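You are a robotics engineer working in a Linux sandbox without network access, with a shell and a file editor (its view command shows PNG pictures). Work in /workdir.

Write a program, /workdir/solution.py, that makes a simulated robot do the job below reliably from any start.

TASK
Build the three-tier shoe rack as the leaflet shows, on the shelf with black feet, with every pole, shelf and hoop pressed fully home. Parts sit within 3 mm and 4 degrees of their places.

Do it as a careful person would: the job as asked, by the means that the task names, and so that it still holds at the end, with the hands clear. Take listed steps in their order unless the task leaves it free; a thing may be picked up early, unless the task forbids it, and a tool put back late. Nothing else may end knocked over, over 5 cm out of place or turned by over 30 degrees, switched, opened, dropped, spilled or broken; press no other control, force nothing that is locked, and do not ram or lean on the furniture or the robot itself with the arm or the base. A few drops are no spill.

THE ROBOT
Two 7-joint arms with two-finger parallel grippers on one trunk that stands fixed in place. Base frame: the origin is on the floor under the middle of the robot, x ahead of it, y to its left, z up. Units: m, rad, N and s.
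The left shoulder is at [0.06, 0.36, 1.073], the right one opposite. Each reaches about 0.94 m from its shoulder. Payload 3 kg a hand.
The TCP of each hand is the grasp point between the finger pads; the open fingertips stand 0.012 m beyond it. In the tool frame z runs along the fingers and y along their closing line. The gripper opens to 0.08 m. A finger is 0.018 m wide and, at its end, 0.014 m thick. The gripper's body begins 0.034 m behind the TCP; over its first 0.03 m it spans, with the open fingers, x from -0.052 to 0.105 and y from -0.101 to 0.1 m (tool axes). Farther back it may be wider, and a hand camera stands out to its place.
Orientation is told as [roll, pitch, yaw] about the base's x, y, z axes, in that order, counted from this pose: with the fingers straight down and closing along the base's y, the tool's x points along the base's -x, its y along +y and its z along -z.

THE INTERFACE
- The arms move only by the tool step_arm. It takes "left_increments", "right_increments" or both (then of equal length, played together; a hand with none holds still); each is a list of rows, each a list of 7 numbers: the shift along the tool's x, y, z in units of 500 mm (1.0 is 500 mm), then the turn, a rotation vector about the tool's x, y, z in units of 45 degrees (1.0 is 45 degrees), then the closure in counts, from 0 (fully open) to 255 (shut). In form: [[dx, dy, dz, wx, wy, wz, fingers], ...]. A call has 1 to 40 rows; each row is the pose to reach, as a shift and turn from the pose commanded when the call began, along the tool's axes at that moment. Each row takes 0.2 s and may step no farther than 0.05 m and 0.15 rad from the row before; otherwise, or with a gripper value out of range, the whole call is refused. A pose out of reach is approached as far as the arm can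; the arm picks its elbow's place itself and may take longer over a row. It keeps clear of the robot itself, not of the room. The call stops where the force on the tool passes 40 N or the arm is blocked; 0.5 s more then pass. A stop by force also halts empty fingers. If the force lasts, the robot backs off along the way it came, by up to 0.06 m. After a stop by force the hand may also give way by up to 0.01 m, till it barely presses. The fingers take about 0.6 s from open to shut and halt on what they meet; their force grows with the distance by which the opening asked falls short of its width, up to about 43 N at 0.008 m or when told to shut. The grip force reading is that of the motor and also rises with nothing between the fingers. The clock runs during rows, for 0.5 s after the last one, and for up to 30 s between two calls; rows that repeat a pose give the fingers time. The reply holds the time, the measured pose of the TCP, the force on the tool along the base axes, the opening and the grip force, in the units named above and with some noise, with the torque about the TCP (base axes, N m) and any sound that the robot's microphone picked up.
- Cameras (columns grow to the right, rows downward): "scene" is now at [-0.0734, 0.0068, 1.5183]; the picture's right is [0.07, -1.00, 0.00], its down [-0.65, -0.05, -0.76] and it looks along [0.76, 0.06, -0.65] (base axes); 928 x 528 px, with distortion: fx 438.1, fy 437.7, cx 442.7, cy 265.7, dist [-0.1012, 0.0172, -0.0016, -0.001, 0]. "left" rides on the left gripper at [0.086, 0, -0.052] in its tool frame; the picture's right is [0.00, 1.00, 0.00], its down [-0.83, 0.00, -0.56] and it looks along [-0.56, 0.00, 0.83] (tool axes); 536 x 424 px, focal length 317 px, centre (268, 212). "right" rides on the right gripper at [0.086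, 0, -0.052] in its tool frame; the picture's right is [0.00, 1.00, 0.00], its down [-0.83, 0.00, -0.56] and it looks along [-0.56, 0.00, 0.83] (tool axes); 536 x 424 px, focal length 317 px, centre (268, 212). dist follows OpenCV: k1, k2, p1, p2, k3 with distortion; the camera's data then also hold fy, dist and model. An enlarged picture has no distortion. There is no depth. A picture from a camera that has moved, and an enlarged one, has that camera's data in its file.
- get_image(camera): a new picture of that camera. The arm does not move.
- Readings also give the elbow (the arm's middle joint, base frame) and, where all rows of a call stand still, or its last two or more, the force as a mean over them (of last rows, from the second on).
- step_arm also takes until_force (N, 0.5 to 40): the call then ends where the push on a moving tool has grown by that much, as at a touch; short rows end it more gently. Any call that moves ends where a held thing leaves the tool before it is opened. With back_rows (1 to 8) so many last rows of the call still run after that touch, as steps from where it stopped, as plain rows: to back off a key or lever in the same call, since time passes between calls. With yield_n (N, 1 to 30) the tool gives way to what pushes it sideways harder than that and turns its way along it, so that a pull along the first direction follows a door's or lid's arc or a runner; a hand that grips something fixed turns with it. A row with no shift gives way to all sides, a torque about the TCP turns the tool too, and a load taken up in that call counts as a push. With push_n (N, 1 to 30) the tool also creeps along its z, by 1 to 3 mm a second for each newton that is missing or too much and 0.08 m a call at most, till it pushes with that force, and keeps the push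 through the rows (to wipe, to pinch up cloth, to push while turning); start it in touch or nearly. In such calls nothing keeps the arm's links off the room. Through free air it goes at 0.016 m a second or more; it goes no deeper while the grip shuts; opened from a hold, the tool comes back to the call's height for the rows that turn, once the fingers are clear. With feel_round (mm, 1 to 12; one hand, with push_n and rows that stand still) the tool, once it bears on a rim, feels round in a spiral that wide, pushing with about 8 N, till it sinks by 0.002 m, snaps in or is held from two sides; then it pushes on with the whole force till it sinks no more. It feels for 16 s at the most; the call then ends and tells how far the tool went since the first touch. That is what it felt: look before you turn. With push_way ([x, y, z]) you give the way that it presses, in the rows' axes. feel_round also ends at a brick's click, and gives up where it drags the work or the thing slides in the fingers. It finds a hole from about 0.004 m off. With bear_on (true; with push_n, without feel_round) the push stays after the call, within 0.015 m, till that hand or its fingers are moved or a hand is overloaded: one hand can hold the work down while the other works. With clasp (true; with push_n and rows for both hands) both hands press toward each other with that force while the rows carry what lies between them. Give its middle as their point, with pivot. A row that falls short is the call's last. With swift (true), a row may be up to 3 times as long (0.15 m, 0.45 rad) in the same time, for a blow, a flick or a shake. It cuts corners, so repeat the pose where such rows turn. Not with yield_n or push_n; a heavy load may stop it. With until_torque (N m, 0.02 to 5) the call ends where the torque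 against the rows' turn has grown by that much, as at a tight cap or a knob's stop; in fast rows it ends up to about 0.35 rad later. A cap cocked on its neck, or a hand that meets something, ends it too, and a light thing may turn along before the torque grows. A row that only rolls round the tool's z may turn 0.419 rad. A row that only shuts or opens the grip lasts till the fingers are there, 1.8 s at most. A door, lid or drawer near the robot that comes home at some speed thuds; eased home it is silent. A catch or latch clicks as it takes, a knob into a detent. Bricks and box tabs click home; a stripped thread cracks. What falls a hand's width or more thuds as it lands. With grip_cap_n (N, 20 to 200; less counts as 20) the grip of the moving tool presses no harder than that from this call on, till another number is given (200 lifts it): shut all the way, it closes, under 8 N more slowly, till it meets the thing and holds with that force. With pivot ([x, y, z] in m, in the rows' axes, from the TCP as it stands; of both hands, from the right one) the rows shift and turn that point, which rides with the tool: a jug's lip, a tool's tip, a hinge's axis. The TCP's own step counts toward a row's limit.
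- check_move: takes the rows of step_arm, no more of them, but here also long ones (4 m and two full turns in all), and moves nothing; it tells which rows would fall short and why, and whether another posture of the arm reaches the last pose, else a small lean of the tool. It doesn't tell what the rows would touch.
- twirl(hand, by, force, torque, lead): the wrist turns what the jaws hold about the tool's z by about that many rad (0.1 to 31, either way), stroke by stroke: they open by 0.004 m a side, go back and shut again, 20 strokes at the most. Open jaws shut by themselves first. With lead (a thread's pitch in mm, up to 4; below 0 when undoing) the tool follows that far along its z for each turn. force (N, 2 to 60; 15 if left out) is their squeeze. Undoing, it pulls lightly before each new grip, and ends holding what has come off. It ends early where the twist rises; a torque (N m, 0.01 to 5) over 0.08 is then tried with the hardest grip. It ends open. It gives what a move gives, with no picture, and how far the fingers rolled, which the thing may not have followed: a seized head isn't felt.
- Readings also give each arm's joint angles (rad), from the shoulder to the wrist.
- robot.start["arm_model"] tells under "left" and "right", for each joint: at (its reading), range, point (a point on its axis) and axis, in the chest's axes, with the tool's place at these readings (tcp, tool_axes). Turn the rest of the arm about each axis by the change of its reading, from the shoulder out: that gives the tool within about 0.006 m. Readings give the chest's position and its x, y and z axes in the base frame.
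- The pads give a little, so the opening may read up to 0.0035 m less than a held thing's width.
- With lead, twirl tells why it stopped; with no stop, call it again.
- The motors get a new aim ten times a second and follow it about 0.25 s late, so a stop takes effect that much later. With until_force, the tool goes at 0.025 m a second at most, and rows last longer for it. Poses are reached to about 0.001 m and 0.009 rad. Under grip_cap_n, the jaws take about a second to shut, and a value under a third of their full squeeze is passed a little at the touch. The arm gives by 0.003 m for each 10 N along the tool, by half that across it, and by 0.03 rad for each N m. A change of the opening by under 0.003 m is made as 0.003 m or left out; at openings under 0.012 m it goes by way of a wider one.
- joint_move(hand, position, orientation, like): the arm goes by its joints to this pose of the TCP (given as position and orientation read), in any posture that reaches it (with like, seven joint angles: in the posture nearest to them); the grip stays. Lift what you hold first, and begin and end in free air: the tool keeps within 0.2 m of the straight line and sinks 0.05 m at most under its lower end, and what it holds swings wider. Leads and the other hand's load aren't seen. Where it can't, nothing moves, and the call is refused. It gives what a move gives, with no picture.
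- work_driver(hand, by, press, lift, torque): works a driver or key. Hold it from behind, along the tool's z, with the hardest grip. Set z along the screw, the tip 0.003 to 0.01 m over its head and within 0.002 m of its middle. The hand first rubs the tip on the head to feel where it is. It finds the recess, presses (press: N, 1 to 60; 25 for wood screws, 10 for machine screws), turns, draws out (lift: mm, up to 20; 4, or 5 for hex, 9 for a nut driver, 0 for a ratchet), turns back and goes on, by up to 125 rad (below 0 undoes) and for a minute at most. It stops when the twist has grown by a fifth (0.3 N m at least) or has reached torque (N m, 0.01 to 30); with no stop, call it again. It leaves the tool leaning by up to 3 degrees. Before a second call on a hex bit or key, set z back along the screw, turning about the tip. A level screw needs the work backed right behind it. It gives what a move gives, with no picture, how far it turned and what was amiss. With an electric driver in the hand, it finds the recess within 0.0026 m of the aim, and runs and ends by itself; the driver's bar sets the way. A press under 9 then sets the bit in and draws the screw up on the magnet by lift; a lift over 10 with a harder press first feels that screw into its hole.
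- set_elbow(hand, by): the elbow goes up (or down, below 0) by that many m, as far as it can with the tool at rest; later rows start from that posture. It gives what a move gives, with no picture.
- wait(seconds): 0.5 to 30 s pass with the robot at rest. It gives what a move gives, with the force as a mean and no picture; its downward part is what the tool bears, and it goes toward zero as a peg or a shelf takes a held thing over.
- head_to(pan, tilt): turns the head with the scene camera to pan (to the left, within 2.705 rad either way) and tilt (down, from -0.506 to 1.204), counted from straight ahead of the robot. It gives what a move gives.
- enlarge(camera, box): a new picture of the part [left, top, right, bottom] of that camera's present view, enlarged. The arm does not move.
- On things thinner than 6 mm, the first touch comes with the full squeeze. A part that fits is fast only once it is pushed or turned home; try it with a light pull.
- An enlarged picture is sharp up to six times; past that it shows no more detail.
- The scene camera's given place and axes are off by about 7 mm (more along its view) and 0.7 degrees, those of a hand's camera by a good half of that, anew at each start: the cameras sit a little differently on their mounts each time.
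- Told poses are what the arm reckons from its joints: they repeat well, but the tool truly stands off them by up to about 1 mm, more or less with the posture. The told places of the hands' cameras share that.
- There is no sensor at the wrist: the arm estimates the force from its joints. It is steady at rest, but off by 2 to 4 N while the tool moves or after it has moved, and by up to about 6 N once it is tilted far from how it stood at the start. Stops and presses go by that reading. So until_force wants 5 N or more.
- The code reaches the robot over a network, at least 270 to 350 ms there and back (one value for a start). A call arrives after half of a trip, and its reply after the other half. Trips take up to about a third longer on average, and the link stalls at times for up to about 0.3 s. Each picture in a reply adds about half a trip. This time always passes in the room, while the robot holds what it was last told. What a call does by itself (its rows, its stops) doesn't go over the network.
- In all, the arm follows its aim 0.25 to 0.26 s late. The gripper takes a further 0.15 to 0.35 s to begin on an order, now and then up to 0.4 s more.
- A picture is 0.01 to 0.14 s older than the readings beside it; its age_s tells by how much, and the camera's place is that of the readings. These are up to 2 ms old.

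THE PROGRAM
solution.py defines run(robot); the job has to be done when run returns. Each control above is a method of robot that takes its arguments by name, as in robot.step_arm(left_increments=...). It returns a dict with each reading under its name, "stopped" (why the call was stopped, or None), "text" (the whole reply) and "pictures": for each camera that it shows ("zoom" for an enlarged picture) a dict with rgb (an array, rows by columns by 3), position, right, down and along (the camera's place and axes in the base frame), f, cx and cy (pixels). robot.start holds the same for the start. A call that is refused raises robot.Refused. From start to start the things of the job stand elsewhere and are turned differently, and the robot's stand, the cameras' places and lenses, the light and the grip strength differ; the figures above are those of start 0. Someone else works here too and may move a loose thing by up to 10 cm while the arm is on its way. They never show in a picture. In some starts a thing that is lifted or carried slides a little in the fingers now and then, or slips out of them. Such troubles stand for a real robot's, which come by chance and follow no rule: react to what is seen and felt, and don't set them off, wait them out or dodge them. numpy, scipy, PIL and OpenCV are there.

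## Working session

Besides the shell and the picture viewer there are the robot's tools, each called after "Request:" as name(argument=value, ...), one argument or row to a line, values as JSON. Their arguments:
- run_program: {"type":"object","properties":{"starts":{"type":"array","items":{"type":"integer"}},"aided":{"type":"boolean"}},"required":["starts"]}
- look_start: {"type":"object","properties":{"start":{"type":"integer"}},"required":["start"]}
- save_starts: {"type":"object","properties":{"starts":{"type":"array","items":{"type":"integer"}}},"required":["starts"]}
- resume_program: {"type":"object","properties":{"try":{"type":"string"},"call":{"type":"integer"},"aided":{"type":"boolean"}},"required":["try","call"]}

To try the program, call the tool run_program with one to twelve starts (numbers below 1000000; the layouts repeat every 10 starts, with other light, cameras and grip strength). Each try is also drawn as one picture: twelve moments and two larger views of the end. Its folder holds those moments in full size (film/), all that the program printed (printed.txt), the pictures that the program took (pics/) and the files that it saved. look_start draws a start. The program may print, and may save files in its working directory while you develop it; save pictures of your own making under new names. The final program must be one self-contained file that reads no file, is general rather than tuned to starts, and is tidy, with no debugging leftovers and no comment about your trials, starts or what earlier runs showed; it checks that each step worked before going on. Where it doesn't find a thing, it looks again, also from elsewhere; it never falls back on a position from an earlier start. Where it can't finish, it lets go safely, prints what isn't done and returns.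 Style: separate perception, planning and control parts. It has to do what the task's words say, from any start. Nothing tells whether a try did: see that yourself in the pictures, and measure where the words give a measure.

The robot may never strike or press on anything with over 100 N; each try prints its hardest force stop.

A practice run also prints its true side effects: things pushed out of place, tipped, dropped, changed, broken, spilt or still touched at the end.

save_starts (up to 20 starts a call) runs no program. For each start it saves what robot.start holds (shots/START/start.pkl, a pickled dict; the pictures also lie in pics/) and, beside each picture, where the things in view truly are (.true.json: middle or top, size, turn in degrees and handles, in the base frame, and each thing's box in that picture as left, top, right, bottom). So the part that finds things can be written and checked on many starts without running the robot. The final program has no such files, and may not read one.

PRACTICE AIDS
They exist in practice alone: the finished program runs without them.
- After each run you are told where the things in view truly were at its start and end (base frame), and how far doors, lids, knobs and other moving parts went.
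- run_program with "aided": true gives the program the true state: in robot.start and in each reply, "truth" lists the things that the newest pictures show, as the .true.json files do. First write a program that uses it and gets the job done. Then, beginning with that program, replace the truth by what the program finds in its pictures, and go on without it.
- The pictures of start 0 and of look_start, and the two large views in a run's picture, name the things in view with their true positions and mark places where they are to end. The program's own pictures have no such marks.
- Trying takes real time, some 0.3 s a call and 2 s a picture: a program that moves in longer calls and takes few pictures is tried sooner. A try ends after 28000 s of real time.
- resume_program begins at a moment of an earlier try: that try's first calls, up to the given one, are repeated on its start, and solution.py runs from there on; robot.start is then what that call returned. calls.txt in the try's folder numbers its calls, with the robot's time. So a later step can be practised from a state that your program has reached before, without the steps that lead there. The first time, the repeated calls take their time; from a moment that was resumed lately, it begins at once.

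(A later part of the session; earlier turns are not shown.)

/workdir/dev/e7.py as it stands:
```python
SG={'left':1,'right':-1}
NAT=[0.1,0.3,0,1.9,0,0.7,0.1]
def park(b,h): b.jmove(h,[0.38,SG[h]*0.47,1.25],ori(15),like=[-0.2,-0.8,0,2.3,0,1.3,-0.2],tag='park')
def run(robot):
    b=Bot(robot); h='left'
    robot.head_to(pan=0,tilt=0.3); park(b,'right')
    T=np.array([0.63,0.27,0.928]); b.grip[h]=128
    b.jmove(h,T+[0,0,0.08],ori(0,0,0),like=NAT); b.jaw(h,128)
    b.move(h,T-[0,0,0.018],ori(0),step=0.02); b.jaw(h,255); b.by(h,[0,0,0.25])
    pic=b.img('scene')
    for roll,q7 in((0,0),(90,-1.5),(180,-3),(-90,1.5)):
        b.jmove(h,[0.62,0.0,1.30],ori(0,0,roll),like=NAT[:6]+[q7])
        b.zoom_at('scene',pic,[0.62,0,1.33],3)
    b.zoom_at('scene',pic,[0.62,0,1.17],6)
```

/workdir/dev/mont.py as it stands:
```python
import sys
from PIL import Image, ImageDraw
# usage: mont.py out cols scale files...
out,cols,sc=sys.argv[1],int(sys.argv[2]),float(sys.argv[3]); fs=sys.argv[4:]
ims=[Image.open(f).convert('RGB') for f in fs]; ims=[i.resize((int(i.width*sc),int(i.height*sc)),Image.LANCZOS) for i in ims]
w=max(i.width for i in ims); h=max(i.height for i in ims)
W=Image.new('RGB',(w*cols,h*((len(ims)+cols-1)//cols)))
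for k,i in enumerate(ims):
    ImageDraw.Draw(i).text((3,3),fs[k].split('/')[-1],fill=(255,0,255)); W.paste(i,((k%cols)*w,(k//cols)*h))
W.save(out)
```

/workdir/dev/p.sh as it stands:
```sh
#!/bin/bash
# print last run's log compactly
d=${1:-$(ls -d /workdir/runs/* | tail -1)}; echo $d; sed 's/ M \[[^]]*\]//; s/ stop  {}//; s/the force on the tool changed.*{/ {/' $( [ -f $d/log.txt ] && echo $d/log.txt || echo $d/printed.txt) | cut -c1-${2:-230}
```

Request:
run_program(
  starts=[4],
)

```text
start 4: the program crashed; ended at 14 s after 9 calls; force stops 0; side effects: sr pole1 is still touched; picture: runs/013_start4/film.png
truly, at the start (base frame, m): footed shelf middle [0.765, -0.035, 0.76], turned -90.0 degrees; grid shelf middle [0.85, 0.422, 0.787], turned 0.0 degrees; wood-topped shelf middle [0.85, -0.492, 0.788], turned 0.0 degrees; copper pole middle [0.63, 0.27, 0.834], turned -90.0 degrees; copper pole middle [0.685, 0.27, 0.834], turned -90.0 degrees; copper pole middle [0.74, 0.27, 0.834], turned -90.0 degrees; copper pole middle [0.795, 0.27, 0.834], turned -90.0 degrees; copper pole middle [0.63, -0.34, 0.834], turned -90.0 degrees; copper pole middle [0.685, -0.34, 0.834], turned -90.0 degrees; copper pole middle [0.74, -0.34, 0.834], turned -90.0 degrees; copper pole middle [0.795, -0.34, 0.834], turned -90.0 degrees; copper hoop middle [0.955, 0.27, 0.802], turned -90.0 degrees; copper hoop middle [0.955, -0.34, 0.802], turned -90.0 degrees; drying block middle [0.835, -0.34, 0.754], turned -90.0 degrees; drying rest middle [0.85, -0.492, 0.762], turned -90.0 degrees; drying block middle [0.835, 0.27, 0.754], turned -90.0 degrees
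truly, at the end (base frame, m): footed shelf middle [0.765, -0.035, 0.76], turned -90.0 degrees; grid shelf middle [0.85, 0.422, 0.787], turned 0.0 degrees; wood-topped shelf middle [0.85, -0.492, 0.788], turned 0.0 degrees; copper pole middle [0.629, 0.271, 1.084], turned -90.0 degrees; copper pole middle [0.685, 0.27, 0.834], turned -90.0 degrees; copper pole middle [0.74, 0.27, 0.834], turned -90.0 degrees; copper pole middle [0.795, 0.27, 0.834], turned -90.0 degrees; copper pole middle [0.63, -0.34, 0.834], turned -90.0 degrees; copper pole middle [0.685, -0.34, 0.834], turned -90.0 degrees; copper pole middle [0.74, -0.34, 0.834], turned -90.0 degrees; copper pole middle [0.795, -0.34, 0.834], turned -90.0 degrees; copper hoop middle [0.955, 0.27, 0.802], turned -90.0 degrees; copper hoop middle [0.955, -0.34, 0.802], turned -90.0 degrees
Traceback (most recent call last):
  File "solution.py", line 102, in run
    b.jmove(h,[0.62,0.0,1.30],ori(0,0,roll),like=NAT[:6]+[q7])
    ~~~~~~~^^^^^^^^^^^^^^^^^^^^^^^^^^^^^^^^^^^^^^^^^^^^^^^^^^^
  File "solution.py", line 67, in jmove
    s.r=s.robot.joint_move(hand=h,position=[float(a) for a in p],orientation=[float(a) for a in to_rpy(R)],**kw); s.rep(h,tag)
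        ~~~~~~~~~~~~~~~~~~^^^^^^^^^^^^^^^^^^^^^^^^^^^^^^^^^^^^^^^^^^^^^^^^^^^^^^^^^^^^^^^^^^^^^^^^^^^^^^^^^^^^^^
Refused: it found no way there; nothing moved
```

```bash
cd /workdir; dev/p.sh | tail -4; python dev/mont.py pics/m1.png 2 0.9 $(ls -d runs/* | tail -1)/pics/*zoom.png
```

```text
park right t 4.2 p [0.3799, -0.4699, 1.2502] o [0.002, -0.258, -0.004] F [0.8, 0.2, -2.1] gap 0.0801 0.1 q [-0.206, -0.848, -0.112, 2.407, -0.01, 1.332, -0.286]
jm left t 5.7 p [0.6302, 0.2699, 1.0082] o [0.002, 0.0, -0.002] F [-0.3, 0.9, 1.2] gap 0.0801 0.0 q [0.171, 0.152, -0.014, 2.044, 0.002, 0.946, 0.155]
jaw left t 7.1 p [0.6301, 0.2699, 1.0083] o [0.002, -0.002, 0.0] F [0.1, 0.8, 1.2] gap 0.04 0.1 q [0.171, 0.152, -0.014, 2.046, 0.0, 0.942, 0.157]
jaw left t 10.4 p [0.6301, 0.2696, 0.9093] o [0.002, 0.007, 0.0] F [-0.2, 0.7, 1.5] gap 0.0226 45.7 q [0.168, 0.305, -0.01, 2.11, 0.005, 0.733, 0.154]Traceback (most recent call last):
  File "/workdir/dev/mont.py", line 5, in <module>
    ims=[Image.open(f).convert('RGB') for f in fs]; ims=[i.resize((int(i.width*sc),int(i.height*sc)),Image.LANCZOS) for i in ims]
         ~~~~~~~~~~^^^
    fp = builtins.open(filename, "rb")
FileNotFoundError: [Errno 2] No such file or directory: 'runs/013_start4/pics/*zoom.png'
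```

View /workdir/pics/m1.png

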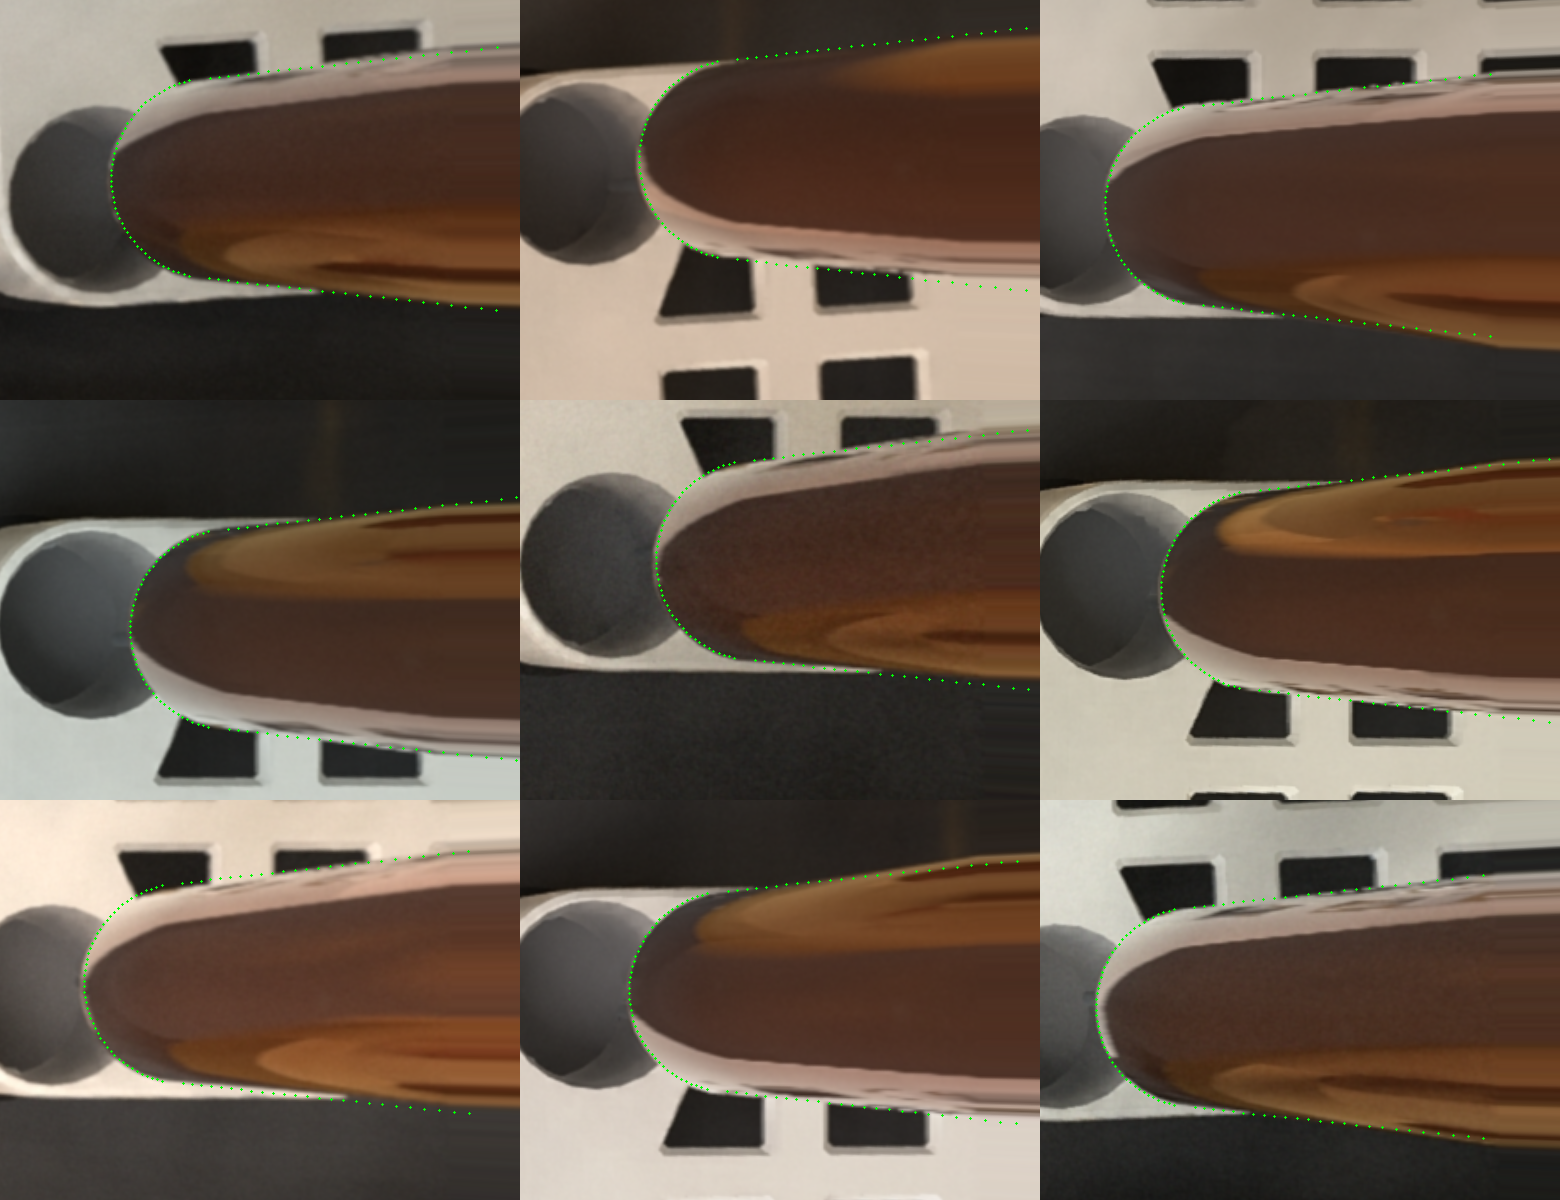

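```bash
cd /workdir; sed -i 's/\[0.62,0.0,1.30\]/[0.56,0.08,1.24]/; s/\[0.62,0,1.33\]/[0.56,0.08,1.28]/; s/\[0.62,0,1.17\]/[0.56,0.08,1.11]/' dev/e7.py; cat dev/libq.py dev/e7.py > solution.py; rm pics/m1.png
```

```text
(no output)
```

Request:
run_program(
  starts=[4],
  aided=true,
)

```text
start 4: the program ran to its end; ended at 33 s after 17 calls; force stops 0; side effects: sr pole1 is still touched; picture: runs/014_start4/film.png
truly, at the start (base frame, m): footed shelf middle [0.765, -0.035, 0.76], turned -90.0 degrees; grid shelf middle [0.85, 0.422, 0.787], turned 0.0 degrees; wood-topped shelf middle [0.85, -0.492, 0.788], turned 0.0 degrees; copper pole middle [0.63, 0.27, 0.834], turned -90.0 degrees; copper pole middle [0.685, 0.27, 0.834], turned -90.0 degrees; copper pole middle [0.74, 0.27, 0.834], turned -90.0 degrees; copper pole middle [0.795, 0.27, 0.834], turned -90.0 degrees; copper pole middle [0.63, -0.34, 0.834], turned -90.0 degrees; copper pole middle [0.685, -0.34, 0.834], turned -90.0 degrees; copper pole middle [0.74, -0.34, 0.834], turned -90.0 degrees; copper pole middle [0.795, -0.34, 0.834], turned -90.0 degrees; copper hoop middle [0.955, 0.27, 0.802], turned -90.0 degrees; copper hoop middle [0.955, -0.34, 0.802], turned -90.0 degrees; drying block middle [0.835, -0.34, 0.754], turned -90.0 degrees; drying rest middle [0.85, -0.492, 0.762], turned -90.0 degrees; drying block middle [0.835, 0.27, 0.754], turned -90.0 degrees
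truly, at the end (base frame, m): footed shelf middle [0.765, -0.035, 0.76], turned -90.0 degrees; grid shelf middle [0.85, 0.422, 0.787], turned 0.0 degrees; wood-topped shelf middle [0.85, -0.492, 0.788], turned 0.0 degrees; copper pole middle [0.56, 0.081, 1.164], turned 0.0 degrees; copper pole middle [0.685, 0.27, 0.834], turned -90.0 degrees; copper pole middle [0.74, 0.27, 0.834], turned -90.0 degrees; copper pole middle [0.795, 0.27, 0.834], turned -90.0 degrees; copper pole middle [0.63, -0.34, 0.834], turned -90.0 degrees; copper pole middle [0.685, -0.34, 0.834], turned -90.0 degrees; copper pole middle [0.74, -0.34, 0.834], turned -90.0 degrees; copper pole middle [0.795, -0.34, 0.834], turned -90.0 degrees; copper hoop middle [0.955, 0.27, 0.802], turned -90.0 degrees; copper hoop middle [0.955, -0.34, 0.802], turned -90.0 degrees
```

```bash
cd /workdir; dev/p.sh | tail -4; python dev/mont.py pics/m1.png 2 0.9 $(ls -d runs/* | tail -1)/pics/*zoom.png
```

```text
jm left t 16.0 p [0.56, 0.0801, 1.2399] o [0.002, -0.002, 0.0] F [-0.6, 1.1, 0.4] gap 0.0226 45.9 q [0.347, 0.047, 0.171, 1.578, -0.01, 1.517, 0.517]
jm left t 20.4 p [0.5605, 0.0798, 1.2396] o [-0.002, 0.0, -1.565] F [-0.7, 0.6, 0.2] gap 0.0226 46.2 q [0.316, 0.051, 0.202, 1.573, -0.009, 1.52, -1.049]
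jm left t 24.1 p [0.5601, 0.0804, 1.2397] o [-0.002, -0.002, -3.135] F [0.6, 0.6, -0.5] gap 0.0226 46.2 q [0.283, 0.049, 0.236, 1.576, -0.012, 1.52, -2.616]
jm left t 32.0 p [0.5598, 0.0805, 1.2398] o [0.0, 0.0, 1.566] F [0.6, 1.1, 0.1] gap 0.0226 46.6 q [0.677, 0.045, -0.171, 1.578, 0.007, 1.518, 2.072]
```

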